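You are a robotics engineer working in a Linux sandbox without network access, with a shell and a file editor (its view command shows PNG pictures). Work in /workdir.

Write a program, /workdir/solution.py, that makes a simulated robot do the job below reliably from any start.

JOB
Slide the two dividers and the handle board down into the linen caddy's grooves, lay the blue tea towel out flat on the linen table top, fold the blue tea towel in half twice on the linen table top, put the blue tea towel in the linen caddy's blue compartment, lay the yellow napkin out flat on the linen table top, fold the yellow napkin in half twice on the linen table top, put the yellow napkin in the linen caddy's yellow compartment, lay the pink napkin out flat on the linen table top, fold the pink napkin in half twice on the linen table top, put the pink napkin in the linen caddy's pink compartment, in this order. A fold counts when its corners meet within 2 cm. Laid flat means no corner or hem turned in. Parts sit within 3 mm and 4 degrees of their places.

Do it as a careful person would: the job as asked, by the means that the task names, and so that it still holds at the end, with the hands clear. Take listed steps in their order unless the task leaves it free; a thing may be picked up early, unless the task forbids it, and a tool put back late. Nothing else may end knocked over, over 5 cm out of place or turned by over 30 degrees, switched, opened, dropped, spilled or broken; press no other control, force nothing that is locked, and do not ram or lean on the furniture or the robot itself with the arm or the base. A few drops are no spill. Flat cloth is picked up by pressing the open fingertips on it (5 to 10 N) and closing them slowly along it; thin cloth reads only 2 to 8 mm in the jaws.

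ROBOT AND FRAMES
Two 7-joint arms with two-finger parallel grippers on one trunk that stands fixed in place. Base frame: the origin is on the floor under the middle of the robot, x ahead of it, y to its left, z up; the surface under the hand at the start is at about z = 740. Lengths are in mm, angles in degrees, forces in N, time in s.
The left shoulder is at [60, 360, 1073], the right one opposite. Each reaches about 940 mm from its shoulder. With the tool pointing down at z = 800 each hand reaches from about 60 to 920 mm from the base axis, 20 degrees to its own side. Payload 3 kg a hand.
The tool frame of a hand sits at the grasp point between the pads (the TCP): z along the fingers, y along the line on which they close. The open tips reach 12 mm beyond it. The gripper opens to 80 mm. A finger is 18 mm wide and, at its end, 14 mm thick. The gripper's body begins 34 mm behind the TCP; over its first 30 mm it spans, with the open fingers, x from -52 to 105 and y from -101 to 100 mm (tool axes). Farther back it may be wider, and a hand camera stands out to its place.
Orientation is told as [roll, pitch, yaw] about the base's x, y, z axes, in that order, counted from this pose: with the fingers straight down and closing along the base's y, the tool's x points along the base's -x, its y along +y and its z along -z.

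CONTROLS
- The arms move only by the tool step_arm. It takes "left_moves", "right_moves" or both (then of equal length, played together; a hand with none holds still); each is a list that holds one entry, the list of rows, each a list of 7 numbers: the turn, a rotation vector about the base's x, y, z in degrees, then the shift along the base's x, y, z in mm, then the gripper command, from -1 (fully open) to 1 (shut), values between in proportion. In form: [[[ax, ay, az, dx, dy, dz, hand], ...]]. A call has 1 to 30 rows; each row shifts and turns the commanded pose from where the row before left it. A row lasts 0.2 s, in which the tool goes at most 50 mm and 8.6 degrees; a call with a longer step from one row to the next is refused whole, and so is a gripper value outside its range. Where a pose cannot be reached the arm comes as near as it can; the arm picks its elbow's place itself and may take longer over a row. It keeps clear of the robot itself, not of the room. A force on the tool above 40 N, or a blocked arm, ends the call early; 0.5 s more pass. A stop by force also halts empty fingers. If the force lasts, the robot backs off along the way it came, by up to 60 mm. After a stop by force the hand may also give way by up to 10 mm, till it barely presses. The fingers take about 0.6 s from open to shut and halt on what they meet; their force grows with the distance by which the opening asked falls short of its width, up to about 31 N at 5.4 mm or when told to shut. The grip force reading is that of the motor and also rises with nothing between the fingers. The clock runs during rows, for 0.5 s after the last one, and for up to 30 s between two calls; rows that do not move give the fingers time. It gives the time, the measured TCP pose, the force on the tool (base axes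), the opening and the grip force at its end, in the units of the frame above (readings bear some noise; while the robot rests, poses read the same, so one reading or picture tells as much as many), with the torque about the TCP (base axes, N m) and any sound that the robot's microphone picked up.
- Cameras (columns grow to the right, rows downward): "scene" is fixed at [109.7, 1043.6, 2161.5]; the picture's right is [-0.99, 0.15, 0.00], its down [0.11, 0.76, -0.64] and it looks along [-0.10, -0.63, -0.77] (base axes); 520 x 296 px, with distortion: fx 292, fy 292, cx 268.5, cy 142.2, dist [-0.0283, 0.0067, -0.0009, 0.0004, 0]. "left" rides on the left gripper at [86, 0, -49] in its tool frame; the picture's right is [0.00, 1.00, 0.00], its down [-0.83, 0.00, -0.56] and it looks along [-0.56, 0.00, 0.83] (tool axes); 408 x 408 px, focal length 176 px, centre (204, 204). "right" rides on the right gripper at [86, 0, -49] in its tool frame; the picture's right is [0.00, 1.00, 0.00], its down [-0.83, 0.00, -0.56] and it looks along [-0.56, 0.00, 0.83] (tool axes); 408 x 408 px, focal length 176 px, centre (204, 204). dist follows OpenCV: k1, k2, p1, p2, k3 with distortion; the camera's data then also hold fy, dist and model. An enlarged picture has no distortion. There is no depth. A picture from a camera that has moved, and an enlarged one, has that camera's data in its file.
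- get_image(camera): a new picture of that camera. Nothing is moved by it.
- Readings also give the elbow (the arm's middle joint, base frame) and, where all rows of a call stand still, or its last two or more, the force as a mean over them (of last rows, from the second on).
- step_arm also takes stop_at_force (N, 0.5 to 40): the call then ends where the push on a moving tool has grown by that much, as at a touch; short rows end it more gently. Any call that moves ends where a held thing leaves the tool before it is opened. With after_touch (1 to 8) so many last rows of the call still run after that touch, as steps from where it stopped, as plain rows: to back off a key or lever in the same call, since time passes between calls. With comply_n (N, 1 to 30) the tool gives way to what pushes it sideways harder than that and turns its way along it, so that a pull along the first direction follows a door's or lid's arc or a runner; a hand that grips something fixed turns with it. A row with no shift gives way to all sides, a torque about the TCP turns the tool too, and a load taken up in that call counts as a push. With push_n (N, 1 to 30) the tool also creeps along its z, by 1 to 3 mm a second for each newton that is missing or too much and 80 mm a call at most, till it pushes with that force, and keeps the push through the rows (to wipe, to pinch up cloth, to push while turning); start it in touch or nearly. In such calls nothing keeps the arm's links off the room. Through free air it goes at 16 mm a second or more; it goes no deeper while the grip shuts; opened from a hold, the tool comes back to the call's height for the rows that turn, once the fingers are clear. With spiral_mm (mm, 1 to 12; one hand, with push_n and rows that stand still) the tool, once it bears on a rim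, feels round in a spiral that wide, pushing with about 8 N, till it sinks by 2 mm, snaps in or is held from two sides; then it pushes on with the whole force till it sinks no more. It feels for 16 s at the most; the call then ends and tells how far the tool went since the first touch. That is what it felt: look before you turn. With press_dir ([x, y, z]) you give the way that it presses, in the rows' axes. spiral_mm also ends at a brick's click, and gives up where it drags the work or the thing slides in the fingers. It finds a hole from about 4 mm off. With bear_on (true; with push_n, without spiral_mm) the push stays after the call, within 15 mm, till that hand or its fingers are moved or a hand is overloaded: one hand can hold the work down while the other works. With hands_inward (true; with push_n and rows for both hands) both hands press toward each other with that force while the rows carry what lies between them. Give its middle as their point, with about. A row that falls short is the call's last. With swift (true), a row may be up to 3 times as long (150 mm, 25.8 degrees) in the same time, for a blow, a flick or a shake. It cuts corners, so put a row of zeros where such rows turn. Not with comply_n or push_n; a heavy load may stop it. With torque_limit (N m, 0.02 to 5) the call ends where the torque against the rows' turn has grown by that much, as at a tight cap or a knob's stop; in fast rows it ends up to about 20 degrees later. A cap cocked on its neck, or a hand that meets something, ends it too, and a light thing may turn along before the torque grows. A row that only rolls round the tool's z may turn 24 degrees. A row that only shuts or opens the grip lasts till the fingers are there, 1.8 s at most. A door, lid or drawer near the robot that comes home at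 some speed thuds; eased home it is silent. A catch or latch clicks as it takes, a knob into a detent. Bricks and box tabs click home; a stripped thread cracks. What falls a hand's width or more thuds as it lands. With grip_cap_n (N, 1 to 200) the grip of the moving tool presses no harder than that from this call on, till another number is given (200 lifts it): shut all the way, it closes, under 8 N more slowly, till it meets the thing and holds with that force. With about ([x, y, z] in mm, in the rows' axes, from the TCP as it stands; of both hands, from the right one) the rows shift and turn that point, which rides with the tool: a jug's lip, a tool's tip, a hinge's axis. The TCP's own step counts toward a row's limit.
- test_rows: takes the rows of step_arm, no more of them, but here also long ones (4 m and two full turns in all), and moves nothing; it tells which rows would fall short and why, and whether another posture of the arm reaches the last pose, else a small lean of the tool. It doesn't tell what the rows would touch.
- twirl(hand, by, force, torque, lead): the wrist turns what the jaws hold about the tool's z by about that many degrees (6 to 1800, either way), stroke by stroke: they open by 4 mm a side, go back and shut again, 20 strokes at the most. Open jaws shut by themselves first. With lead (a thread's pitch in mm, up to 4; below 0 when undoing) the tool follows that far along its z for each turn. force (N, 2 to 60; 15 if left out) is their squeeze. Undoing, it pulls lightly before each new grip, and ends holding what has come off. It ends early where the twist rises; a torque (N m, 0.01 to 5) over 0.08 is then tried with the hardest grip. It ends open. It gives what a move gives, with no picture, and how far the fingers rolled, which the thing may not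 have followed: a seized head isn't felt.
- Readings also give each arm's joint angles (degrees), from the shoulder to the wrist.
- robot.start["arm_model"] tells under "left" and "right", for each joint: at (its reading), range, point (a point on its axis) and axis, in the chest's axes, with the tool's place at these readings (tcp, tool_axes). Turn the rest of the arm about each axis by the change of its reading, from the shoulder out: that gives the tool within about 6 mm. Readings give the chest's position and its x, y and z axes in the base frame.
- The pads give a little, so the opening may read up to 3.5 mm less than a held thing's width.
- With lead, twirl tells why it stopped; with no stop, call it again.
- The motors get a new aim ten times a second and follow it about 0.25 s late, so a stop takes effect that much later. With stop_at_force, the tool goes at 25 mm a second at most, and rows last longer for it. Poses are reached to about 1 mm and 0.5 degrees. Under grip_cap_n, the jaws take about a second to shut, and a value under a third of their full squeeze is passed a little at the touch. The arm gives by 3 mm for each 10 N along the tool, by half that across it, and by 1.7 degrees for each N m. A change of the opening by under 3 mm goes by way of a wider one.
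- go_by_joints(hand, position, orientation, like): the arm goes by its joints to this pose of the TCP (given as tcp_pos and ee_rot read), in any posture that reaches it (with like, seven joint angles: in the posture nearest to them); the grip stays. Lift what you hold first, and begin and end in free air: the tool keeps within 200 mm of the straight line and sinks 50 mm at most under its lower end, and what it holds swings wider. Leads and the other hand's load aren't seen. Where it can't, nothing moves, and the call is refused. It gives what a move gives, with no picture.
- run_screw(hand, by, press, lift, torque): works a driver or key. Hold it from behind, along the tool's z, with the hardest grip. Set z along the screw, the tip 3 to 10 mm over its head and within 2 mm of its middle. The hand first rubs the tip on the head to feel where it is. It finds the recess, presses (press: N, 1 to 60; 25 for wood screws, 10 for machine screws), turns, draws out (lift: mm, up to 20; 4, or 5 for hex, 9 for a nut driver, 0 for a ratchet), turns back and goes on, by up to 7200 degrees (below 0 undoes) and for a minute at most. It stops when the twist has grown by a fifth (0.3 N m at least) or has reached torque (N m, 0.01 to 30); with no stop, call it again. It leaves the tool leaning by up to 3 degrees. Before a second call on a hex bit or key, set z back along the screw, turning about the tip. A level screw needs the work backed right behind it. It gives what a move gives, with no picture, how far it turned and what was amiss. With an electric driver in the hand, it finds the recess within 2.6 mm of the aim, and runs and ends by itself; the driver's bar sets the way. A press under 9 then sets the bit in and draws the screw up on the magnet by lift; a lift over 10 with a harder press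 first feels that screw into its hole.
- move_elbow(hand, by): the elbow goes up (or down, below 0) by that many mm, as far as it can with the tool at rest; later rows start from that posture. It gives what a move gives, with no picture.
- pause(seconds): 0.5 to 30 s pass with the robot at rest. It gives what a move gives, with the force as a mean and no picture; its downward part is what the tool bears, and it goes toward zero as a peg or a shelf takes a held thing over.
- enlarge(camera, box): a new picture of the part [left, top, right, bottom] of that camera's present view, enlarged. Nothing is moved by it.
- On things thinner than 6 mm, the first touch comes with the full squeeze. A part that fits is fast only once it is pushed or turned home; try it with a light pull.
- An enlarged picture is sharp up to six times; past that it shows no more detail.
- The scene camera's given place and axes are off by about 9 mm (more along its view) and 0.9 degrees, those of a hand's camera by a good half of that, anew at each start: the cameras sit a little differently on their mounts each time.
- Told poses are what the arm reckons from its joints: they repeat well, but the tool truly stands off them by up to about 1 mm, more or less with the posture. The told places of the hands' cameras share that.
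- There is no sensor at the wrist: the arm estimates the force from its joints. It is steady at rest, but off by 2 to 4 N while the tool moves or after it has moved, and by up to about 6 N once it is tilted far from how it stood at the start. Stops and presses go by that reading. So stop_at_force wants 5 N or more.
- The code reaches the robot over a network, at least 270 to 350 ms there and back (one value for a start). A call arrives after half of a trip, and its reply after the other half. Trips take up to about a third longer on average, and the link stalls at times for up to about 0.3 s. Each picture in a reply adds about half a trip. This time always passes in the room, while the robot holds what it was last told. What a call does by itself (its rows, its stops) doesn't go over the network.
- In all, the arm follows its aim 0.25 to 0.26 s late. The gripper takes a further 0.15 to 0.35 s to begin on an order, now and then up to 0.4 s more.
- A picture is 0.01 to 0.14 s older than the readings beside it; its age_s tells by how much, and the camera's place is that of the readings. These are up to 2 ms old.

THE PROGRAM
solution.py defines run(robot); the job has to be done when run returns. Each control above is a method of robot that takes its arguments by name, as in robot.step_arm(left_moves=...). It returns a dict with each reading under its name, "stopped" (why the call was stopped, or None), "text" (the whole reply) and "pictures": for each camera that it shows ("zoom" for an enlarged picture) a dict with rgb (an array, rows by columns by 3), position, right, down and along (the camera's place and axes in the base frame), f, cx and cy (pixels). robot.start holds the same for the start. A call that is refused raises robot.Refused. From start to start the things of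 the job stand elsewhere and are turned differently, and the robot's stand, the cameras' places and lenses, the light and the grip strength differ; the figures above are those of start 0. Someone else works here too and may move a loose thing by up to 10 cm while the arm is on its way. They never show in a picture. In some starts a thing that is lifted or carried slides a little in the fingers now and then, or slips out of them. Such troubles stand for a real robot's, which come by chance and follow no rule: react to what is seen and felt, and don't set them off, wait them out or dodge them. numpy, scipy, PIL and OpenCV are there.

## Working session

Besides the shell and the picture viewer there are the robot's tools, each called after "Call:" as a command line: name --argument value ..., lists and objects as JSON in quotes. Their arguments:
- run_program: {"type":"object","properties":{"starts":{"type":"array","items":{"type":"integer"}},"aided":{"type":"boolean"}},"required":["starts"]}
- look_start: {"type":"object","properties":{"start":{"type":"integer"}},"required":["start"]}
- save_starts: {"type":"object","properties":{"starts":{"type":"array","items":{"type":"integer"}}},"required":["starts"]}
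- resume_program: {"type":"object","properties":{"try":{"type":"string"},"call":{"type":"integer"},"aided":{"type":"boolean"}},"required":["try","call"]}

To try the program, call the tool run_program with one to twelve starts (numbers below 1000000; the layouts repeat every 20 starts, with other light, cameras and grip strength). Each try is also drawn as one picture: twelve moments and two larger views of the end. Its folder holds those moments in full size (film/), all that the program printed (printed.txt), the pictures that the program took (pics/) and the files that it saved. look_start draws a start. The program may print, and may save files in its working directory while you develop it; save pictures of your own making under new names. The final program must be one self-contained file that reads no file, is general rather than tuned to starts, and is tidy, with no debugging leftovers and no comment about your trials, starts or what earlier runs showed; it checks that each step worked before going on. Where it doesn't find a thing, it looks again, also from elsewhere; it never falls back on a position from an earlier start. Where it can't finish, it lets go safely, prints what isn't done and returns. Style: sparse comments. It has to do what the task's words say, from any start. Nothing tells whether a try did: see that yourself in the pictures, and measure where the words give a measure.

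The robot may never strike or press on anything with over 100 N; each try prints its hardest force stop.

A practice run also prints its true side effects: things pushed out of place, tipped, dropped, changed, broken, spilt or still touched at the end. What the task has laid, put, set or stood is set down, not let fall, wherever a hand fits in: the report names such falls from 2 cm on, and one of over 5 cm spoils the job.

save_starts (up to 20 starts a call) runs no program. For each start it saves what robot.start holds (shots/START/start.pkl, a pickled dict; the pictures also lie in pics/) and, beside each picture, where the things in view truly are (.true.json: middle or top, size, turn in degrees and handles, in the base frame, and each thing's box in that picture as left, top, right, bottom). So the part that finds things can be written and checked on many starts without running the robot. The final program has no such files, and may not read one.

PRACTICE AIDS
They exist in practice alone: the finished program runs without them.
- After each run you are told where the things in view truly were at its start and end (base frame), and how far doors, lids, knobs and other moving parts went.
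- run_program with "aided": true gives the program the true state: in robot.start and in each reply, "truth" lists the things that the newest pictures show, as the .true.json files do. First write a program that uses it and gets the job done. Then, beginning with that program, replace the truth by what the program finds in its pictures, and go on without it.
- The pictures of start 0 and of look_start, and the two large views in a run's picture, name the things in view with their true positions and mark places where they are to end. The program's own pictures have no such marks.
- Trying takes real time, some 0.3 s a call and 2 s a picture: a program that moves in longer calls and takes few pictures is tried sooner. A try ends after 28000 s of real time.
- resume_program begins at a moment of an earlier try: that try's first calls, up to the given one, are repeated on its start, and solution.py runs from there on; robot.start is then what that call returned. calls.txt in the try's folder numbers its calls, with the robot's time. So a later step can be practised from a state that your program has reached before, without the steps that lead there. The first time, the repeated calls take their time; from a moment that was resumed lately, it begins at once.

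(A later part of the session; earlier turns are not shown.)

Call:
run_program --starts '[140,141,142,144,145,149,150,153]' --aided true

```text
start 140: the program ran to its end; ended at 1357 s after 566 calls; force stops 0; side effects: none; picture: runs/039_start140/film.png
truly, at the start (base frame, mm): caddy handle board middle [809.0, -18.0, 780.0], turned -91.0 degrees; white divider middle [733.0, -17.0, 765.0], turned -91.0 degrees; white divider middle [771.0, -17.0, 765.0], turned -91.0 degrees; blue tea towel middle [599.0, 7.0, 757.0], its own corners [[565.0, 61.0, 741.0], [482.0, -31.0, 741.0], [678.0, -35.0, 741.0], [622.0, 133.0, 741.0]], 40% lying open; linen table top top [724.0, -11.0, 740.0], turned -90.0 degrees; linen caddy's blue compartment top [676.0, -395.0, 748.0], turned -90.0 degrees; yellow napkin middle [493.0, 292.0, 757.0], its own corners [[410.0, 374.0, 744.0], [403.0, 260.0, 741.0], [506.0, 206.0, 741.0], [608.0, 329.0, 744.0]], 34% lying open; linen caddy's yellow compartment top [510.0, -395.0, 748.0], turned -90.0 degrees; pink napkin middle [718.0, 392.0, 756.0], its own corners [[726.0, 502.0, 741.0], [744.0, 440.0, 741.0], [769.0, 369.0, 751.0], [646.0, 418.0, 741.0]], 29% lying open; linen caddy's pink compartment top [842.0, -395.0, 748.0], turned -90.0 degrees; linen caddy middle [676.0, -395.0, 779.0], turned -90.0 degrees; slotted holder middle [771.0, -17.0, 748.0], turned -91.0 degrees
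truly, at the end (base frame, mm): caddy handle board middle [427.0, -391.0, 783.0], turned -90.0 degrees; white divider middle [592.0, -389.0, 768.0], turned -90.0 degrees; white divider middle [759.0, -388.0, 768.0], turned -90.0 degrees; blue tea towel middle [507.0, -25.0, 741.0], its own corners [[634.0, -224.0, 743.0], [635.0, 171.0, 741.0], [379.0, 172.0, 742.0], [378.0, -217.0, 746.0]], 100% lying open; linen table top top [724.0, -11.0, 740.0], turned -90.0 degrees; linen caddy's blue compartment top [676.0, -389.0, 748.0], turned -90.0 degrees; yellow napkin middle [494.0, 293.0, 757.0], its own corners [[410.0, 374.0, 744.0], [403.0, 260.0, 741.0], [506.0, 208.0, 741.0], [608.0, 329.0, 744.0]], 34% lying open; linen caddy's yellow compartment top [510.0, -390.0, 748.0], turned -90.0 degrees; pink napkin middle [718.0, 392.0, 756.0], its own corners [[726.0, 502.0, 741.0], [744.0, 440.0, 741.0], [769.0, 369.0, 751.0], [646.0, 418.0, 741.0]], 29% lying open; linen caddy's pink compartment top [842.0, -388.0, 748.0], turned -90.0 degrees; slotted holder middle [768.0, -18.0, 748.0], turned -91.0 degrees; linen caddy middle [676.0, -389.0, 779.0], turned -90.0 degrees; caddy leaflet middle [970.0, 59.0, 873.0], turned -90.0 degrees
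Stopped: the blue tea towel would not lie flat. Not done: lay out, fold and stow the blue tea towel; lay out, fold and stow the yellow napkin; lay out, fold and stow the pink napkin.

start 141: the program ran to its end; ended at 1264 s after 547 calls; force stops 2, the hardest at 40 N; side effects: none; picture: runs/039_start141/film.png
truly, at the start (base frame, mm): caddy handle board middle [721.0, -40.0, 780.0], turned -77.0 degrees; white divider middle [646.0, -56.0, 765.0], turned -77.0 degrees; white divider middle [684.0, -48.0, 765.0], turned -77.0 degrees; blue tea towel middle [499.0, 57.0, 756.0], its own corners [[465.0, 111.0, 741.0], [382.0, 19.0, 741.0], [577.0, 15.0, 741.0], [522.0, 183.0, 741.0]], 40% lying open; linen table top top [624.0, 39.0, 740.0], turned -90.0 degrees; linen caddy's blue compartment top [576.0, -345.0, 748.0], turned -90.0 degrees; yellow napkin middle [414.0, 425.0, 755.0], its own corners [[342.0, 514.0, 741.0], [320.0, 363.0, 741.0], [446.0, 358.0, 744.0], [522.0, 471.0, 743.0]], 36% lying open; linen caddy's yellow compartment top [410.0, -345.0, 748.0], turned -90.0 degrees; pink napkin middle [687.0, 336.0, 755.0], its own corners [[675.0, 449.0, 741.0], [702.0, 384.0, 741.0], [739.0, 240.0, 741.0], [637.0, 363.0, 741.0]], 31% lying open; linen caddy's pink compartment top [742.0, -345.0, 748.0], turned -90.0 degrees; slotted holder middle [684.0, -48.0, 748.0], turned -77.0 degrees; linen caddy middle [576.0, -345.0, 779.0], turned -90.0 degrees
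truly, at the end (base frame, mm): caddy handle board middle [327.0, -343.0, 783.0], turned -90.0 degrees; white divider middle [494.0, -344.0, 768.0], turned -90.0 degrees; white divider middle [660.0, -343.0, 768.0], turned -90.0 degrees; blue tea towel middle [405.0, 47.0, 741.0], its own corners [[280.0, -149.0, 741.0], [276.0, 238.0, 741.0], [531.0, 245.0, 741.0], [533.0, -145.0, 753.0]], 100% lying open; linen table top top [624.0, 39.0, 740.0], turned -90.0 degrees; linen caddy's blue compartment top [576.0, -343.0, 748.0], turned -90.0 degrees; yellow napkin middle [414.0, 425.0, 755.0], its own corners [[342.0, 514.0, 741.0], [320.0, 363.0, 741.0], [446.0, 358.0, 744.0], [522.0, 471.0, 743.0]], 36% lying open; linen caddy's yellow compartment top [410.0, -343.0, 748.0], turned -90.0 degrees; pink napkin middle [687.0, 336.0, 755.0], its own corners [[675.0, 449.0, 741.0], [702.0, 384.0, 741.0], [739.0, 240.0, 741.0], [637.0, 363.0, 741.0]], 31% lying open; linen caddy's pink compartment top [742.0, -344.0, 748.0], turned -90.0 degrees; slotted holder middle [693.0, -47.0, 748.0], turned -76.0 degrees; linen caddy middle [576.0, -343.0, 779.0], turned -90.0 degrees; caddy leaflet middle [872.0, 101.0, 873.0], turned -89.0 degrees
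Stopped: the blue tea towel would not lie flat. Not done: lay out, fold and stow the blue tea towel; lay out, fold and stow the yellow napkin; lay out, fold and stow the pink napkin.

start 142: the program ran to its end; ended at 1162 s after 505 calls; force stops 0; side effects: none; picture: runs/039_start142/film.png
truly, at the start (base frame, mm): caddy handle board middle [761.0, -163.0, 780.0], turned -87.0 degrees; white divider middle [685.0, -168.0, 765.0], turned -87.0 degrees; white divider middle [723.0, -165.0, 765.0], turned -87.0 degrees; blue tea towel middle [549.0, -43.0, 756.0], its own corners [[515.0, 11.0, 741.0], [432.0, -81.0, 741.0], [628.0, -85.0, 741.0], [572.0, 83.0, 741.0]], 40% lying open; linen table top top [674.0, -61.0, 740.0], turned -90.0 degrees; linen caddy's blue compartment top [626.0, -445.0, 748.0], turned -90.0 degrees; yellow napkin middle [473.0, 366.0, 758.0], its own corners [[395.0, 448.0, 756.0], [368.0, 342.0, 741.0], [467.0, 281.0, 742.0], [596.0, 398.0, 744.0]], 34% lying open; linen caddy's yellow compartment top [460.0, -445.0, 748.0], turned -90.0 degrees; pink napkin middle [706.0, 338.0, 756.0], its own corners [[730.0, 447.0, 741.0], [712.0, 367.0, 742.0], [751.0, 246.0, 742.0], [647.0, 366.0, 741.0]], 29% lying open; linen caddy's pink compartment top [792.0, -445.0, 748.0], turned -90.0 degrees; linen caddy middle [626.0, -445.0, 779.0], turned -90.0 degrees; slotted holder middle [723.0, -165.0, 748.0], turned -87.0 degrees
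truly, at the end (base frame, mm): caddy handle board middle [376.0, -443.0, 783.0], turned -90.0 degrees; white divider middle [543.0, -442.0, 768.0], turned -90.0 degrees; white divider middle [708.0, -444.0, 768.0], turned -90.0 degrees; blue tea towel middle [538.0, -29.0, 744.0], its own corners [[418.0, -228.0, 742.0], [418.0, 164.0, 743.0], [650.0, 161.0, 741.0], [636.0, -213.0, 741.0]], 85% lying open; linen table top top [674.0, -61.0, 740.0], turned -90.0 degrees; linen caddy's blue compartment top [625.0, -443.0, 748.0], turned -90.0 degrees; yellow napkin middle [473.0, 366.0, 758.0], its own corners [[395.0, 448.0, 756.0], [368.0, 342.0, 741.0], [467.0, 281.0, 742.0], [596.0, 398.0, 744.0]], 34% lying open; linen caddy's yellow compartment top [459.0, -442.0, 748.0], turned -90.0 degrees; pink napkin middle [706.0, 338.0, 756.0], its own corners [[730.0, 447.0, 741.0], [712.0, 367.0, 742.0], [751.0, 246.0, 742.0], [647.0, 366.0, 741.0]], 29% lying open; linen caddy's pink compartment top [791.0, -443.0, 748.0], turned -90.0 degrees; slotted holder middle [724.0, -165.0, 748.0], turned -87.0 degrees; linen caddy middle [625.0, -443.0, 779.0], turned -90.0 degrees
Stopped: the blue tea towel would not lie flat. Not done: lay out, fold and stow the blue tea towel; lay out, fold and stow the yellow napkin; lay out, fold and stow the pink napkin.

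start 144: the program ran to its end; ended at 1254 s after 515 calls; force stops 0; side effects: none; picture: runs/039_start144/film.png
truly, at the start (base frame, mm): caddy handle board middle [771.0, -183.0, 780.0], turned -86.0 degrees; white divider middle [695.0, -188.0, 765.0], turned -86.0 degrees; white divider middle [733.0, -186.0, 765.0], turned -86.0 degrees; blue tea towel middle [550.0, -93.0, 756.0], its own corners [[515.0, -39.0, 741.0], [432.0, -131.0, 741.0], [628.0, -135.0, 741.0], [572.0, 33.0, 741.0]], 41% lying open; linen table top top [674.0, -111.0, 740.0], turned -90.0 degrees; linen caddy's blue compartment top [626.0, -495.0, 748.0], turned -90.0 degrees; yellow napkin middle [477.0, 221.0, 757.0], its own corners [[418.0, 308.0, 741.0], [379.0, 180.0, 741.0], [504.0, 148.0, 741.0], [598.0, 246.0, 741.0]], 31% lying open; linen caddy's yellow compartment top [460.0, -495.0, 748.0], turned -90.0 degrees; pink napkin middle [741.0, 259.0, 757.0], its own corners [[762.0, 385.0, 769.0], [744.0, 314.0, 741.0], [786.0, 149.0, 741.0], [654.0, 245.0, 741.0]], 32% lying open; linen caddy's pink compartment top [792.0, -495.0, 748.0], turned -90.0 degrees; linen caddy middle [626.0, -495.0, 779.0], turned -90.0 degrees; slotted holder middle [733.0, -186.0, 748.0], turned -86.0 degrees
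truly, at the end (base frame, mm): caddy handle board middle [377.0, -491.0, 783.0], turned -90.0 degrees; white divider middle [543.0, -493.0, 768.0], turned -90.0 degrees; white divider middle [708.0, -492.0, 768.0], turned -90.0 degrees; blue tea towel middle [543.0, -66.0, 742.0], its own corners [[627.0, 94.0, 765.0], [610.0, -260.0, 747.0], [418.0, -258.0, 741.0], [438.0, 135.0, 741.0]], 84% lying open; linen table top top [674.0, -111.0, 740.0], turned -90.0 degrees; linen caddy's blue compartment top [626.0, -492.0, 748.0], turned -90.0 degrees; yellow napkin middle [476.0, 220.0, 757.0], its own corners [[418.0, 308.0, 741.0], [379.0, 180.0, 741.0], [503.0, 148.0, 741.0], [599.0, 246.0, 743.0]], 32% lying open; linen caddy's yellow compartment top [460.0, -491.0, 748.0], turned -90.0 degrees; pink napkin middle [741.0, 259.0, 757.0], its own corners [[762.0, 385.0, 769.0], [744.0, 314.0, 741.0], [786.0, 149.0, 741.0], [654.0, 245.0, 741.0]], 32% lying open; linen caddy's pink compartment top [792.0, -493.0, 748.0], turned -90.0 degrees; slotted holder middle [735.0, -186.0, 748.0], turned -86.0 degrees; linen caddy middle [626.0, -492.0, 779.0], turned -90.0 degrees; caddy leaflet middle [919.0, -52.0, 873.0], turned -91.0 degrees
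Stopped: the blue tea towel would not lie flat. Not done: lay out, fold and stow the blue tea towel; lay out, fold and stow the yellow napkin; lay out, fold and stow the pink napkin.

start 145: the program ran to its end; ended at 1383 s after 559 calls; force stops 0; side effects: none; picture: runs/039_start145/film.png
truly, at the start (base frame, mm): caddy handle board middle [824.0, -4.0, 780.0], turned -82.0 degrees; white divider middle [749.0, -14.0, 765.0], turned -82.0 degrees; white divider middle [786.0, -9.0, 765.0], turned -82.0 degrees; blue tea towel middle [600.0, 107.0, 756.0], its own corners [[565.0, 161.0, 741.0], [482.0, 69.0, 741.0], [678.0, 65.0, 741.0], [622.0, 233.0, 741.0]], 41% lying open; linen table top top [724.0, 89.0, 740.0], turned -90.0 degrees; linen caddy's blue compartment top [676.0, -295.0, 748.0], turned -90.0 degrees; yellow napkin middle [511.0, 472.0, 757.0], its own corners [[441.0, 556.0, 744.0], [425.0, 431.0, 741.0], [553.0, 402.0, 741.0], [628.0, 495.0, 741.0]], 29% lying open; linen caddy's yellow compartment top [510.0, -295.0, 748.0], turned -90.0 degrees; pink napkin middle [764.0, 453.0, 756.0], its own corners [[762.0, 580.0, 741.0], [782.0, 491.0, 741.0], [805.0, 321.0, 741.0], [705.0, 458.0, 744.0]], 39% lying open; linen caddy's pink compartment top [842.0, -295.0, 748.0], turned -90.0 degrees; linen caddy middle [676.0, -295.0, 779.0], turned -90.0 degrees; slotted holder middle [786.0, -9.0, 748.0], turned -82.0 degrees
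truly, at the end (base frame, mm): caddy handle board middle [426.0, -294.0, 783.0], turned -90.0 degrees; white divider middle [593.0, -295.0, 768.0], turned -90.0 degrees; white divider middle [759.0, -294.0, 768.0], turned -90.0 degrees; blue tea towel middle [624.0, 158.0, 747.0], its own corners [[477.0, 292.0, 741.0], [549.0, -24.0, 745.0], [676.0, -14.0, 752.0], [616.0, 286.0, 741.0]], 53% lying open; linen table top top [724.0, 89.0, 740.0], turned -90.0 degrees; linen caddy's blue compartment top [676.0, -294.0, 748.0], turned -90.0 degrees; yellow napkin middle [511.0, 472.0, 757.0], its own corners [[441.0, 556.0, 744.0], [425.0, 431.0, 741.0], [553.0, 402.0, 741.0], [628.0, 495.0, 741.0]], 29% lying open; linen caddy's yellow compartment top [510.0, -295.0, 748.0], turned -90.0 degrees; pink napkin middle [764.0, 453.0, 756.0], its own corners [[762.0, 580.0, 741.0], [782.0, 491.0, 741.0], [805.0, 321.0, 741.0], [705.0, 458.0, 744.0]], 39% lying open; linen caddy's pink compartment top [842.0, -293.0, 748.0], turned -90.0 degrees; slotted holder middle [786.0, -8.0, 748.0], turned -82.0 degrees; caddy leaflet middle [970.0, 135.0, 873.0], turned -91.0 degrees; linen caddy middle [676.0, -294.0, 779.0], turned -90.0 degrees
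Stopped: the blue tea towel would not lie flat. Not done: lay out, fold and stow the blue tea towel; lay out, fold and stow the yellow napkin; lay out, fold and stow the pink napkin.

start 149: the program ran to its end; ended at 863 s after 498 calls; force stops 0; side effects: none; picture: runs/039_start149/film.png
truly, at the start (base frame, mm): caddy handle board middle [671.0, 31.0, 780.0], turned -88.0 degrees; white divider middle [595.0, 29.0, 765.0], turned -88.0 degrees; white divider middle [633.0, 30.0, 765.0], turned -88.0 degrees; blue tea towel middle [450.0, 157.0, 756.0], its own corners [[415.0, 211.0, 741.0], [332.0, 119.0, 741.0], [528.0, 114.0, 741.0], [472.0, 283.0, 741.0]], 41% lying open; linen table top top [574.0, 139.0, 740.0], turned -90.0 degrees; linen caddy's blue compartment top [526.0, -245.0, 748.0], turned -90.0 degrees; yellow napkin middle [358.0, 530.0, 757.0], its own corners [[260.0, 586.0, 741.0], [296.0, 460.0, 741.0], [401.0, 467.0, 741.0], [465.0, 592.0, 746.0]], 32% lying open; linen caddy's yellow compartment top [360.0, -245.0, 748.0], turned -90.0 degrees; pink napkin middle [622.0, 498.0, 756.0], its own corners [[675.0, 606.0, 753.0], [643.0, 555.0, 741.0], [635.0, 372.0, 741.0], [567.0, 533.0, 741.0]], 29% lying open; linen caddy's pink compartment top [692.0, -245.0, 748.0], turned -90.0 degrees; slotted holder middle [633.0, 30.0, 748.0], turned -88.0 degrees; linen caddy middle [526.0, -245.0, 779.0], turned -90.0 degrees
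truly, at the end (base frame, mm): caddy handle board middle [278.0, -244.0, 783.0], turned -90.0 degrees; white divider middle [443.0, -244.0, 768.0], turned -90.0 degrees; blue tea towel middle [494.0, 217.0, 748.0], its own corners [[536.0, 327.0, 741.0], [404.0, 36.0, 747.0], [567.0, 50.0, 744.0], [454.0, 364.0, 754.0]], 49% lying open; linen table top top [574.0, 139.0, 740.0], turned -90.0 degrees; linen caddy's blue compartment top [526.0, -243.0, 748.0], turned -90.0 degrees; yellow napkin middle [358.0, 530.0, 757.0], its own corners [[260.0, 586.0, 741.0], [296.0, 460.0, 741.0], [401.0, 467.0, 741.0], [465.0, 592.0, 746.0]], 32% lying open; linen caddy's yellow compartment top [360.0, -243.0, 748.0], turned -90.0 degrees; pink napkin middle [622.0, 498.0, 756.0], its own corners [[675.0, 606.0, 753.0], [643.0, 555.0, 741.0], [635.0, 372.0, 741.0], [567.0, 533.0, 741.0]], 29% lying open; slotted holder middle [633.0, 30.0, 748.0], turned -88.0 degrees; caddy leaflet middle [818.0, 200.0, 873.0], turned -90.0 degrees
Stopped: the blue tea towel is out of reach. Not done: lay out, fold and stow the blue tea towel; lay out, fold and stow the yellow napkin; lay out, fold and stow the pink napkin.

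start 150: the program ran to its end; ended at 1318 s after 561 calls; force stops 0; side effects: none; picture: runs/039_start150/film.png
truly, at the start (base frame, mm): caddy handle board middle [865.0, -122.0, 780.0], turned -88.0 degrees; white divider middle [789.0, -124.0, 765.0], turned -88.0 degrees; white divider middle [827.0, -123.0, 765.0], turned -88.0 degrees; blue tea towel middle [650.0, 7.0, 756.0], its own corners [[615.0, 61.0, 741.0], [532.0, -31.0, 741.0], [728.0, -35.0, 741.0], [672.0, 133.0, 741.0]], 41% lying open; linen table top top [774.0, -11.0, 740.0], turned -90.0 degrees; linen caddy's blue compartment top [726.0, -395.0, 748.0], turned -90.0 degrees; yellow napkin middle [543.0, 402.0, 755.0], its own corners [[449.0, 478.0, 742.0], [440.0, 372.0, 741.0], [555.0, 316.0, 741.0], [667.0, 415.0, 746.0]], 36% lying open; linen caddy's yellow compartment top [560.0, -395.0, 748.0], turned -90.0 degrees; pink napkin middle [783.0, 343.0, 756.0], its own corners [[772.0, 457.0, 742.0], [792.0, 372.0, 741.0], [817.0, 223.0, 741.0], [707.0, 372.0, 741.0]], 36% lying open; linen caddy's pink compartment top [892.0, -395.0, 748.0], turned -90.0 degrees; linen caddy middle [726.0, -395.0, 779.0], turned -90.0 degrees; slotted holder middle [827.0, -123.0, 748.0], turned -88.0 degrees
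truly, at the end (base frame, mm): caddy handle board middle [477.0, -388.0, 783.0], turned -91.0 degrees; white divider middle [643.0, -389.0, 768.0], turned -91.0 degrees; white divider middle [809.0, -392.0, 768.0], turned -91.0 degrees; blue tea towel middle [687.0, 15.0, 746.0], its own corners [[736.0, -214.0, 757.0], [544.0, 102.0, 748.0], [705.0, 246.0, 741.0], [698.0, 2.0, 743.0]], 57% lying open; linen table top top [774.0, -11.0, 740.0], turned -90.0 degrees; linen caddy's blue compartment top [725.0, -390.0, 748.0], turned -91.0 degrees; yellow napkin middle [543.0, 402.0, 755.0], its own corners [[449.0, 478.0, 742.0], [440.0, 372.0, 741.0], [555.0, 316.0, 741.0], [667.0, 415.0, 746.0]], 36% lying open; linen caddy's yellow compartment top [559.0, -388.0, 748.0], turned -91.0 degrees; pink napkin middle [783.0, 343.0, 756.0], its own corners [[772.0, 457.0, 742.0], [792.0, 372.0, 741.0], [817.0, 223.0, 741.0], [707.0, 372.0, 741.0]], 36% lying open; linen caddy's pink compartment top [891.0, -392.0, 748.0], turned -91.0 degrees; slotted holder middle [830.0, -123.0, 748.0], turned -88.0 degrees; linen caddy middle [725.0, -390.0, 779.0], turned -91.0 degrees; caddy leaflet middle [1018.0, 50.0, 873.0], turned -90.0 degrees
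Stopped: the blue tea towel would not lie flat. Not done: lay out, fold and stow the blue tea towel; lay out, fold and stow the yellow napkin; lay out, fold and stow the pink napkin.

start 153: the program ran to its end; ended at 1268 s after 553 calls; force stops 1, the hardest at 40 N; side effects: none; picture: runs/039_start153/film.png
truly, at the start (base frame, mm): caddy handle board middle [785.0, 74.0, 780.0], turned -90.0 degrees; white divider middle [709.0, 74.0, 765.0], turned -90.0 degrees; white divider middle [747.0, 74.0, 765.0], turned -90.0 degrees; blue tea towel middle [550.0, 156.0, 756.0], its own corners [[515.0, 211.0, 741.0], [432.0, 119.0, 741.0], [628.0, 114.0, 741.0], [572.0, 283.0, 741.0]], 41% lying open; linen table top top [674.0, 139.0, 740.0], turned -90.0 degrees; linen caddy's blue compartment top [626.0, -245.0, 748.0], turned -90.0 degrees; yellow napkin middle [474.0, 441.0, 760.0], its own corners [[392.0, 515.0, 744.0], [398.0, 393.0, 741.0], [482.0, 357.0, 741.0], [597.0, 485.0, 743.0]], 33% lying open; pink napkin middle [727.0, 468.0, 753.0], its own corners [[732.0, 581.0, 741.0], [745.0, 518.0, 741.0], [721.0, 311.0, 741.0], [661.0, 522.0, 741.0]], 43% lying open; linen caddy's pink compartment top [792.0, -245.0, 748.0], turned -90.0 degrees; linen caddy middle [626.0, -245.0, 779.0], turned -90.0 degrees; slotted holder middle [747.0, 74.0, 748.0], turned -90.0 degrees
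truly, at the end (base frame, mm): caddy handle board middle [377.0, -243.0, 783.0], turned -90.0 degrees; white divider middle [543.0, -242.0, 768.0], turned -90.0 degrees; white divider middle [709.0, -241.0, 768.0], turned -90.0 degrees; blue tea towel middle [540.0, 125.0, 743.0], its own corners [[620.0, 309.0, 744.0], [637.0, 7.0, 757.0], [441.0, 59.0, 743.0], [426.0, 315.0, 741.0]], 74% lying open; linen table top top [674.0, 139.0, 740.0], turned -90.0 degrees; linen caddy's blue compartment top [626.0, -241.0, 748.0], turned -90.0 degrees; yellow napkin middle [474.0, 441.0, 759.0], its own corners [[392.0, 516.0, 743.0], [398.0, 393.0, 741.0], [482.0, 357.0, 741.0], [597.0, 485.0, 743.0]], 33% lying open; linen caddy's yellow compartment top [460.0, -242.0, 748.0], turned -90.0 degrees; pink napkin middle [727.0, 468.0, 753.0], its own corners [[732.0, 581.0, 741.0], [745.0, 518.0, 741.0], [721.0, 311.0, 741.0], [661.0, 522.0, 741.0]], 43% lying open; linen caddy's pink compartment top [792.0, -241.0, 748.0], turned -90.0 degrees; slotted holder middle [746.0, 74.0, 748.0], turned -89.0 degrees; linen caddy middle [626.0, -241.0, 779.0], turned -90.0 degrees; caddy leaflet middle [918.0, 200.0, 873.0], turned -90.0 degrees
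Stopped: the blue tea towel would not lie flat. Not done: lay out, fold and stow the blue tea towel; lay out, fold and stow the yellow napkin; lay out, fold and stow the pink napkin.
```

```bash
cd /workdir; cut -c7-170 runs/039_start140/log.txt | sed 's/np.float64//g' | grep -v "^ *[0-9]*\]  pinch True" | head -70
```

```text
   0] layout 0
  95] seated near divider holder [768. -16.  -1.] []
 153] NOT IN [79.9, 5.2]
 212] seated far divider holder [767. -17.  -1.] [[769.0, -17.0, 748.0]]
 267] NOT IN [79.9, 5.5]
 323] seated handle board holder [766. -20.  -1.] []
 325] LANE blue -24 right -263 front 372
 328] look 29 blue area 0.41 open 0.4
 349]  spread
 357]  taut 232 [2.2, 1.9]
 372] look 30 blue area 0.83 open 0.82
 396]  spread
 402]  taut 296 [2.6, 2.6]
 416] look 31 blue area 0.81 open 0.8
 434] STOP stopped in row 6 (left hand): the held thing left the tool; the commanded pose is now the measured one
 440]  spread
 445]  taut 331 [1.9, 2.2]
 460] look 32 blue area 0.70 open 0.69
 482]  spread
 487]  taut 307 [3.3, 2.6]
 501] look 33 blue area 0.79 open 0.78
 521]  spread
 526]  taut 327 [2.6, 2.2]
 540] look 34 blue area 0.72 open 0.7
 540]  trail
 579] look 36 blue area 0.46 open 0.45
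 599]  spread
 604]  taut 200 [3.3, 2.6]
 619] look 37 blue area 0.56 open 0.54
 640]  spread
 648]  taut 324 [2.6, 1.5]
 662] look 38 blue area 0.88 open 0.87
 679]  spread
 684]  taut 346 [1.9, 1.9]
 697] look 39 blue area 0.78 open 0.76
 715]  spread
 719]  taut 279 [1.9, 2.2]
 733] look 40 blue area 0.76 open 0.74
 754]  smooth
 759]  taut 339 [7.0, 2.2]
 783] look 41 blue area 0.85 open 0.86
 783] not flat mid [498. -21.] f -11 d 250 w 345 [234. 318. 268. 372.] [-13.  -3.   0. -17.] true [258, 238, 323, 231, 410, 328] [[126, -165, 8], [100, 92, 9], [-12
 813]  pinch False [('l', 40.0, [0.0, 3.0, -101.0]), ('r', 39.6, [0.0, 3.0, 79.0])]
 816] look 42 blue area 0.86 open 0.86
 816]  trail
 860] look 43 blue area 0.34 open 0.33
 886]  spread
 892]  taut 240 [3.0, 3.3]
 906] look 44 blue area 0.46 open 0.44
 930] STOP stopped in row 3 (left hand): the arm was blocked (hand on the other arm); the commanded pose is now the measured one
 930]  pinch False [('l', 40.0, [0.0, 3.0, -52.0]), ('r', 40.0, [-0.0, 3.0, 68.0])]
 936] look 45 blue area 0.45 open 0.44
 950] STOP stopped in row 4 (left hand): the held thing left the tool; the commanded pose is now the measured one
 952]  spread
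 958]  taut 267 [4.4, 2.2]
 973] look 46 blue area 0.43 open 0.42
 997]  spread
1003]  taut 322 [2.6, 2.2]
1017] look 47 blue area 0.74 open 0.73
1039]  spread
1044]  taut 313 [2.6, 2.2]
1058] look 48 blue area 0.78 open 0.76
1083]  spread
1088]  taut 325 [2.6, 3.0]
1101] look 49 blue area 0.78 open 0.76
1126]  spread
1130]  taut 316 [1.9, 1.9]
1144] look 50 blue area 0.87 open 0.86
1166]  smooth
1171]  taut 367 [2.6, 2.6]
```

```bash
cd /workdir && python3 - <<'EOF'
import glob,cv2,numpy as np
rows=[]
for d in sorted(glob.glob('runs/039*')):
    ims=[cv2.resize(cv2.imread(f),(200,156),interpolation=cv2.INTER_AREA) for f in sorted(glob.glob(d+'/v*.png'))][:10]
    rows.append(np.hstack(ims+[np.zeros((156,200,3),np.uint8)]*(10-len(ims))))
cv2.imwrite('view/a.png',np.vstack(rows))
EOF
```

```text
(no output)
```

View /workdir/view/a.png

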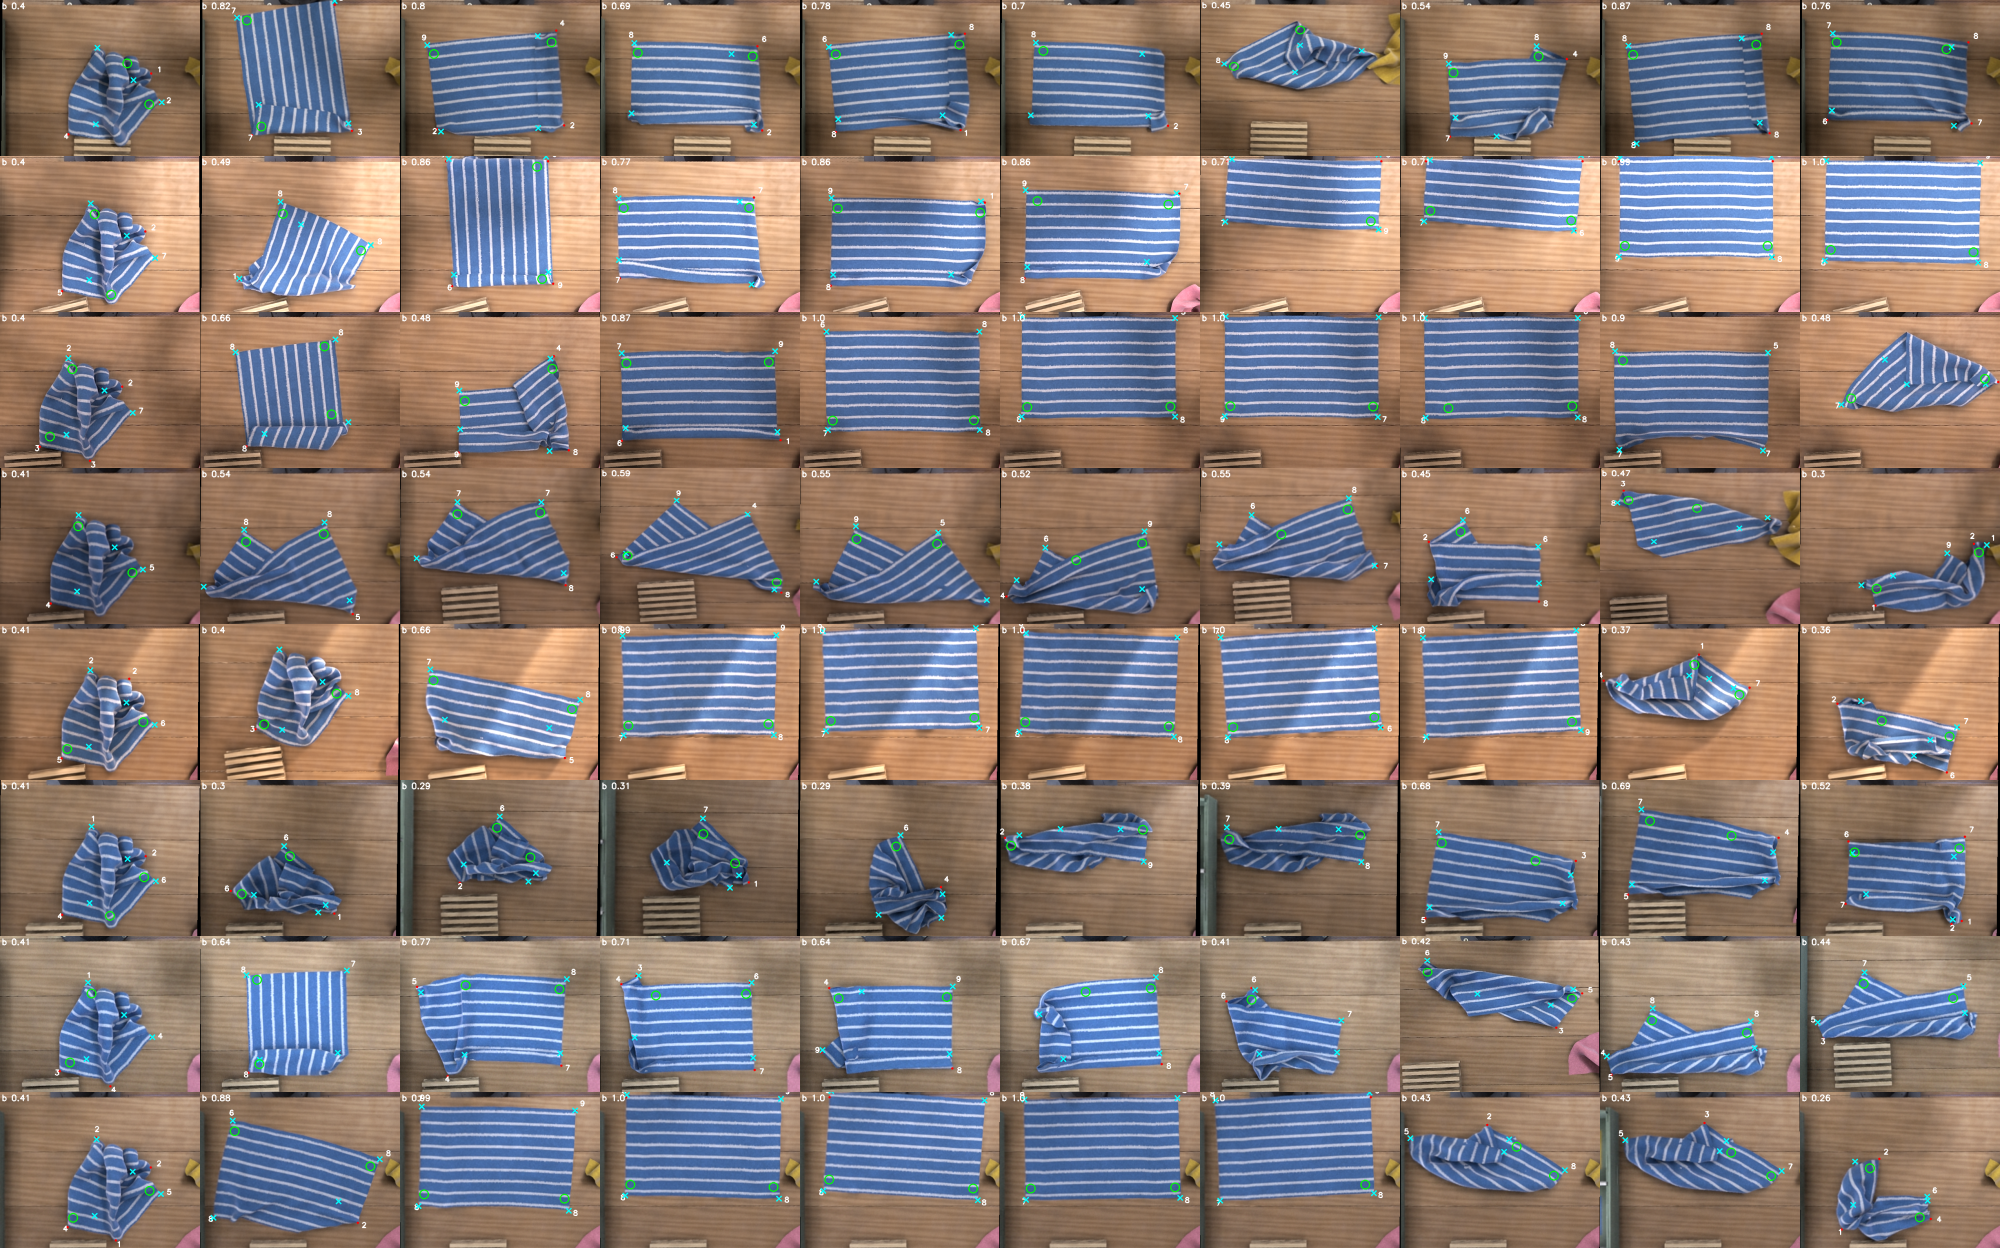

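```bash
cd /workdir; for d in runs/039*; do echo "== ${d: -3} boards:" $(grep -c "NOT IN" $d/log.txt) notin, $(grep -c rescue $d/log.txt) rescue, $(grep "seated handle" $d/log.txt | cut -c7-11)s, pinch $(grep -c "pinch True" $d/log.txt)/$(grep -c "pinch False" $d/log.txt); grep -E "STOP|REACH|NO TOUCH" $d/log.txt | grep -v "held thing" | sed 's/np.float64//g; s/array//g; s/the commanded pose.*//' | cut -c7-190 | head -7; done; grep -h "not flat" runs/039*/log.txt | grep -E "w 3[89]" | cut -c22-200 | head -24
```

```text
== 140 boards: 2 notin, 0 rescue, 323]s, pinch 22/2
 930] STOP stopped in row 3 (left hand): the arm was blocked (hand on the other arm); 
== 141 boards: 0 notin, 0 rescue, 254]s, pinch 18/6
  27] REACH right (row 6: the arm is stretched; short by 11.0 mm and 2.0 degrees) [668.6, -118.7, 1089.2]
  98] REACH right (row 6: the arm is stretched; short by 11.0 mm and 2.0 degrees) [669.3, -117.9, 1087.9]
 167] REACH right (row 6: the arm is stretched; short by 12.0 mm and 2.0 degrees) [668.6, -118.5, 1088.2]
 185] REACH right (row 6: the arm is stretched; short by 12.0 mm and 1.0 degrees) [668.5, -118.9, 1089.0]
 430]  NO TOUCH [(([406.5, 248.5, 754.3]), ([406.7, 247.3, 754. ]), (10.6)), (([ 395.9, -115.5,  754.2]), ([ 395.6, -116. ,  754. ]), (3.8))]
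 483]  NO TOUCH [(([418.2, 192.8, 754.4]), ([418.4, 192.9, 754. ]), (2.8)), (([ 418.9, -106.7,  753.9]), ([ 418.4, -107.1,  754. ]), (9.0))]
1003] STOP stopped in row 4 (left hand): the force on the tool passed its limit at 40 N (the readings are from after the stop); 
== 142 boards: 0 notin, 0 rescue, 232]s, pinch 17/7
 866] STOP stopped in row 12 (left hand): the arm was blocked (arm near the other arm); 
 867] STOP stopped in row 2 (left hand): the arm was blocked (arm near the other arm); 
 867]  NO TOUCH [(([488. , -73.9, 908. ]), ([480.6, -90.2, 754. ]), (-0.8)), (([ 383.4, -151.8,  898.9]), ([ 369.7, -102. ,  754. ]), (0.0))]
 871] REACH left  (row 3: the arm would meet the other arm; short by 14.0 mm and 0.0 degrees) [479.8, -78.1, 1004.6]
 871] REACH right (row 3: the arm would meet the other arm; short by 14.0 mm and 0.0 degrees) [386.5, -149.2, 995.5]
 872] STOP stopped in row 1 (left hand): the arm was blocked (arm near the other arm); 
 872] STOP stopped in row 1 (left hand): the arm was blocked (arm near the other arm); 
== 144 boards: 0 notin, 0 rescue, 240]s, pinch 20/4
== 145 boards: 1 notin, 0 rescue, 295]s, pinch 22/2
1200] REACH right (row 29: the arm is stretched; short by 23.0 mm and 0.0 degrees) [524.6, 294.1, 795.6]
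== 149 boards: 0 notin, 0 rescue, 239]s, pinch 10/4
 437]  NO TOUCH [(([339.3, 249.9, 754.4]), ([339.5, 249.9, 754. ]), (2.6)), (([380.5, -85.5, 754.7]), ([380.6, -85.9, 754. ]), (2.5))]
 506]  NO TOUCH [(([420.2, 230.4, 754.3]), ([419.9, 231.3, 754. ]), (2.1)), (([374.4,  -8.4, 754.3]), ([373.8,  -7.7, 754. ]), (6.9))]
 746] REACH right (row 5: the arm would meet the other arm; short by 18.0 mm and 3.0 degrees) [387.9, 225.0, 929.3]
 749] STOP stopped in row 1 (left hand): the arm was blocked (arm near the other arm); 
 749] REACH left  (row 1: the arm would meet the other arm; short by 26.0 mm and 4.0 degrees) [482.3, 289.5, 946.7]
 749] REACH right (row 1: the arm would meet the other arm; short by 22.0 mm and 5.0 degrees) [386.8, 223.7, 930.5]
 752] REACH right (row 2: the arm would meet the other arm; short by 6.0 mm and 0.0 degrees) [390.8, 224.1, 946.9]
== 150 boards: 3 notin, 0 rescue, 368]s, pinch 20/4
 736] REACH right (row 11: the arm is stretched; short by 25.0 mm and 1.0 degrees) [694.3, 14.2, 1122.0]
 764] REACH right (row 11: the arm is stretched; short by 24.0 mm and 1.0 degrees) [695.0, 13.2, 1123.8]
== 153 boards: 1 notin, 0 rescue, 283]s, pinch 21/3
  27] REACH right (row 5: the arm is stretched; short by 4.0 mm and 0.0 degrees) [693.1, -94.3, 1090.8]
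  97] REACH right (row 5: the arm is stretched; short by 6.0 mm and 1.0 degrees) [692.5, -92.2, 1091.9]
 212] REACH right (row 5: the arm is stretched; short by 4.0 mm and 1.0 degrees) [693.3, -93.5, 1090.6]
 956] STOP stopped in row 2 (left hand): the force on the tool passed its limit at 40 N (the readings are from after the stop); 
mid [531. -19.] f 3 d 258 w 395 [258. 393. 258. 396.] [-4. -6. -8. -2.] true [389, 252, 387, 254, 466, 459] [[-125, -195, 1], [-126, 194, 12], [125, 199, 1], [129, -188, 1]]
mid [504. -25.] f -1 d 260 w 395 [261. 397. 258. 392.] [-3. -3. -4. -3.] true [392, 257, 389, 256, 469, 465] [[131, -193, 4], [129, 199, 2], [-128, 198, 1], [-125, -191, 7]]
mid [499. -27.] f 2 d 255 w 395 [263. 394. 246. 397.] [-7. -3. -3. -0.] true [393, 257, 392, 257, 472, 467] [[-125, -197, 1], [-131, 196, 4], [127, 202, 1], [132, -190, 1]]
mid [359.  51.] f -2 d 169 w 392 [157. 392. 182. 392.] [-2. -4. -8. -1.] true [392, 188, 375, 208, 426, 434] [[83, 196, 1], [77, -196, 1], [-83, -185, -96], [-109, 189, -78]]
mid [397.  33.] f -0 d 245 w 391 [245. 392. 245. 391.] [-0. -2. -2. -2.] true [386, 254, 390, 257, 466, 463] [[-134, 192, 1], [-132, -194, 5], [122, -197, 1], [123, 193, 1]]
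mid [404.  49.] f -1 d 258 w 394 [256. 393. 261. 395.] [-3. -4. -3. -3.] true [391, 256, 392, 256, 467, 469] [[127, 195, 3], [128, -196, 1], [-128, -196, 1], [-129, 196, 1]]
mid [405.  40.] f 0 d 259 w 393 [258. 393. 261. 392.] [-3. -3. -2. -3.] true [388, 256, 391, 257, 465, 468] [[-128, 193, 5], [-127, -195, 2], [129, -195, 1], [129, 196, 1]]
mid [410.  42.] f -4 d 259 w 396 [257. 395. 261. 397.] [-7. -4. -3. -2.] true [391, 256, 392, 258, 467, 469] [[128, 195, 1], [128, -196, 1], [-127, -196, 1], [-130, 196, 2]]
mid [408.  39.] f -3 d 259 w 396 [259. 396. 260. 396.] [-5. -4. -2. -3.] true [390, 256, 392, 256, 467, 468] [[-128, 194, 4], [-127, -197, 2], [129, -197, 1], [129, 196, 1]]
mid [421.  45.] f 0 d 259 w 392 [258. 393. 259. 390.] [-3. -1. -3. -5.] true [388, 253, 393, 253, 467, 463] [[-126, -196, 1], [-126, 192, 1], [127, 197, 2], [127, -196, 9]]
mid [403.  44.] f -2 d 257 w 395 [250. 394. 263. 396.] [-2. -2. -4. -5.] true [393, 253, 390, 254, 469, 464] [[125, -199, 7], [126, 194, 1], [-127, 196, 5], [-129, -194, 0]]
mid [490.   7.] f -0 d 257 w 392 [258. 391. 256. 394.] [-5. -4. -1. -4.] true [390, 252, 387, 252, 465, 461] [[-126, -195, 1], [-126, 195, 1], [126, 196, 10], [126, -191, 1]]
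mid [455.  -4.] f 0 d 258 w 393 [259. 394. 256. 392.] [-3. -3. -0. -4.] true [391, 253, 389, 256, 466, 466] [[126, -197, 2], [127, 194, 10], [-126, 195, 1], [-130, -194, 1]]
mid [455.   4.] f -0 d 256 w 392 [254. 393. 258. 391.] [-1. -0. -4. -3.] true [390, 256, 390, 256, 466, 467] [[-129, -194, 1], [-128, 196, 1], [128, 195, 2], [127, -195, 1]]
mid [456.   3.] f 0 d 258 w 392 [259. 390. 256. 395.] [-4. -2. -1. -5.] true [388, 255, 390, 256, 465, 466] [[128, -194, 1], [130, 194, 2], [-125, 195, 1], [-128, -195, 1]]
mid [458. -22.] f -9 d 250 w 394 [234. 393. 267. 395.] [-14. -13.  -5. -10.] true [388, 255, 379, 243, 464, 449] [[-129, -192, -23], [-127, 195, 3], [128, 194, 6], [113, -185, 1]]
mid [443. -64.] f -2 d 238 w 394 [228. 394. 247. 393.] [-1. -2. -1. -4.] true [389, 224, 391, 222, 452, 446] [[-126, -193, -3], [-116, 195, 10], [108, 194, 1], [97, -197, 1]]
mid [455. -76.] f -0 d 259 w 393 [258. 393. 260. 394.] [-1. -1. -3. -6.] true [392, 255, 392, 252, 469, 465] [[127, -199, 7], [129, 193, 1], [-126, 197, 3], [-126, -195, 9]]
mid [444. -84.] f 1 d 239 w 393 [244. 393. 233. 393.] [-6. -2.  1. -1.] true [389, 223, 392, 222, 451, 448] [[-120, -196, 1], [-118, 193, 1], [106, 195, 1], [102, -197, 1]]
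mid [464. -77.] f 1 d 240 w 392 [240. 393. 240. 390.] [-4. -1. -1. -3.] true [389, 223, 392, 220, 451, 447] [[-120, -196, 1], [-117, 193, 1], [106, 194, 1], [100, -198, 1]]
mid [519.  91.] f 0 d 258 w 391 [257. 385. 259. 397.] [-3. -2. -1. -6.] true [392, 255, 383, 256, 466, 462] [[-126, 198, 4], [-126, -194, 2], [129, -193, 4], [130, 190, 1]]
mid [505.  96.] f 1 d 259 w 393 [263. 393. 255. 393.] [-8. -2. -2. -1.] true [391, 256, 390, 256, 470, 464] [[129, 198, 1], [129, -193, 1], [-127, -196, 1], [-127, 194, 1]]
mid [518.  91.] f -2 d 259 w 394 [260. 395. 258. 393.] [ 1. -3. -2. -3.] true [386, 254, 394, 255, 470, 462] [[-128, 195, 5], [-124, -191, 16], [130, -198, 1], [127, 196, 1]]
mid [513.  96.] f 4 d 260 w 395 [260. 393. 259. 398.] [-5. -3. -5. -4.] true [390, 257, 394, 255, 469, 467] [[129, 195, 1], [128, -194, 1], [-128, -197, 1], [-127, 197, 1]]
```

```bash
cd /workdir && f() { sed 's/np.float64//g; s/array//g; s/the commanded pose.*//; s/(the readings.*//' | cut -c7-170; }; grep -B4 -A3 "passed its limit" runs/039_start141/log.txt | f; echo; grep -B3 -A3 "passed its limit" runs/039_start153/log.txt | f; echo; grep -h -B1 "pinch False" runs/039*/log.txt | grep -v "^--" | f | cut -c1-110 | paste - - | grep -v -E "STOP|TOUCH" | sed 's/look [0-9]* blue area [0-9.]*//; s/not flat.*\t/ nf /' | cut -c1-140
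```

```text
 974]  pinch True [('l', 2.3, [0.0, 3.0, -82.0]), ('r', 2.7, [0.0, 3.0, 98.0])]
 974]  spread
 980]  taut 237 [2.3, 2.3]
 993] look 47 blue area 0.70 open 0.69
1003] STOP stopped in row 4 (left hand): the force on the tool passed its limit at 40 N 
1008]  NO TOUCH [(([407.2, 245.6, 754.9]), ([405.8, 246.8, 754. ]), (2.1)), (([411.3, -57.1, 754.6]), ([410.8, -58.3, 754. ]), (10.5))]
1011]  pinch False [('l', 39.5, [0.0, 3.0, -89.0]), ('r', 39.9, [0.0, 3.0, 91.0])]
1014] look 48 blue area 0.70 open 0.69
1024] STOP stopped in row 3 (left hand): the force on the tool passed its limit at 40 N 
1035]  pinch True [('l', 2.3, [0.0, 3.0, -89.0]), ('r', 1.5, [0.0, 3.0, 91.0])]
1035]  spread
1040]  taut 304 [2.3, 1.5]

 931]  pinch True [('l', 3.3, [-0.0, 3.0, -91.0]), ('r', 2.6, [-0.0, 3.0, 89.0])]
 931]  smooth
 936]  taut 368 [2.6, 2.6]
 956] STOP stopped in row 2 (left hand): the force on the tool passed its limit at 40 N 
 960] look 42 blue area 0.53 open 0.58
 960] not flat mid [393. 114.] f 3 d 138 w 394 [157. 394. 118. 394.] [ -0.  -5. -17.  -0.] true [384, 139, 386, 161, 414, 408] [[58, -192, 1], [14, 189, 1], [-67, 1
 981]  pinch False [('l', 39.9, [0.0, 3.0, -84.0]), ('r', 39.9, [0.0, 3.0, 96.0])]

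 783]  nf  813]  pinch False [('l', 40.0, [0.0, 3.0, -101.0]), ('r', 39.6, [0.0, 3.0, 79.0])]
 488]  trail	 513]  pinch False [('l', 39.9, [0.0, 0.0, -43.0])]
 684]  open 0.59	 710]  pinch False [('l', 40.0, [0.0, 3.0, -80.0]), ('r', 40.0, [0.0, 3.0, 100.0])]
 763]  open 0.23	 794]  pinch False [('l', 40.0, [-0.0, -10.0, -93.0]), ('r', 40.5, [0.0, -10.0, 87.0])]
 798]  open 0.23	 821]  pinch False [('l', 40.0, [0.0, 3.0, -131.0]), ('r', 40.5, [0.0, 3.0, 79.0])]
 871] REACH right (row 3: the arm would meet the other arm; short by 14.0 mm and 0.0 degrees) [386.5, -149.2, 	 871]  pinch False [('l', 40.
 878]  open 0.38	 903]  pinch False [('l', 40.0, [0.0, 3.0, -131.0]), ('r', 40.0, [0.0, 3.0, 79.0])]
 907]  open 0.37	 932]  pinch False [('l', 40.3, [0.0, 3.0, -170.0]), ('r', 40.0, [0.0, 3.0, 70.0])]
 296]  open 0.54	 323]  pinch False [('l', 40.1, [-0.0, 3.0, -84.0]), ('r', 40.1, [0.0, 3.0, 96.0])]
 451]  open 0.52	 476]  pinch False [('l', 39.4, [0.0, 3.0, -73.0]), ('r', 40.1, [-0.0, 3.0, 47.0])]
 800]  nf  825]  pinch False [('l', 39.4, [-0.0, 3.0, -90.0]), ('r', 40.1, [-0.0, 3.0, 90.0])]
1182]  open 0.73	1209]  pinch False [('l', 40.1, [-0.0, 3.0, -89.0]), ('r', 39.8, [0.0, 3.0, 91.0])]
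 304]  open 0.41	 334]  pinch False [('l', 40.1, [-0.0, 3.0, -70.0]), ('r', 39.6, [-0.0, 3.0, 110.0])]
1146]  nf 1170]  pinch False [('l', 40.3, [0.0, 3.0, -88.0]), ('r', 40.1, [0.0, 3.0, 92.0])]
 292]  open 0.3	 315]  pinch False [('l', 40.0, [0.0, 3.0, -50.0]), ('r', 40.3, [0.0, 3.0, 130.0])]
 318]  open 0.29	 347]  pinch False [('l', 40.3, [0.0, -10.0, -133.0]), ('r', 40.0, [0.0, -10.0, 47.0])]
 714]  open 0.43	 733]  pinch False [('l', 40.0, [0.0, 3.0, -97.0]), ('r', 40.0, [0.0, 3.0, 83.0])]
 736]  open 0.44	 760]  pinch False [('l', 40.0, [0.0, 3.0, -97.0]), ('r', 40.0, [0.0, 3.0, 83.0])]
1225]  open 0.47	1246]  pinch False [('l', 40.0, [0.0, -10.0, -162.0]), ('r', 39.6, [0.0, -10.0, 18.0])]
1250]  open 0.46	1274]  pinch False [('l', 40.0, [0.0, -10.0, -180.0]), ('r', 40.3, [0.0, -10.0, 0.0])]
 605]  open 0.43	 628]  pinch False [('l', 39.6, [0.0, -10.0, -121.0]), ('r', 39.9, [0.0, -10.0, 119.0])]
 960]  nf  981]  pinch False [('l', 39.9, [0.0, 3.0, -84.0]), ('r', 39.9, [0.0, 3.0, 96.0])]
1204]  trail	1228]  pinch False [('l', 39.9, [0.0, 0.0, -135.0])]
```

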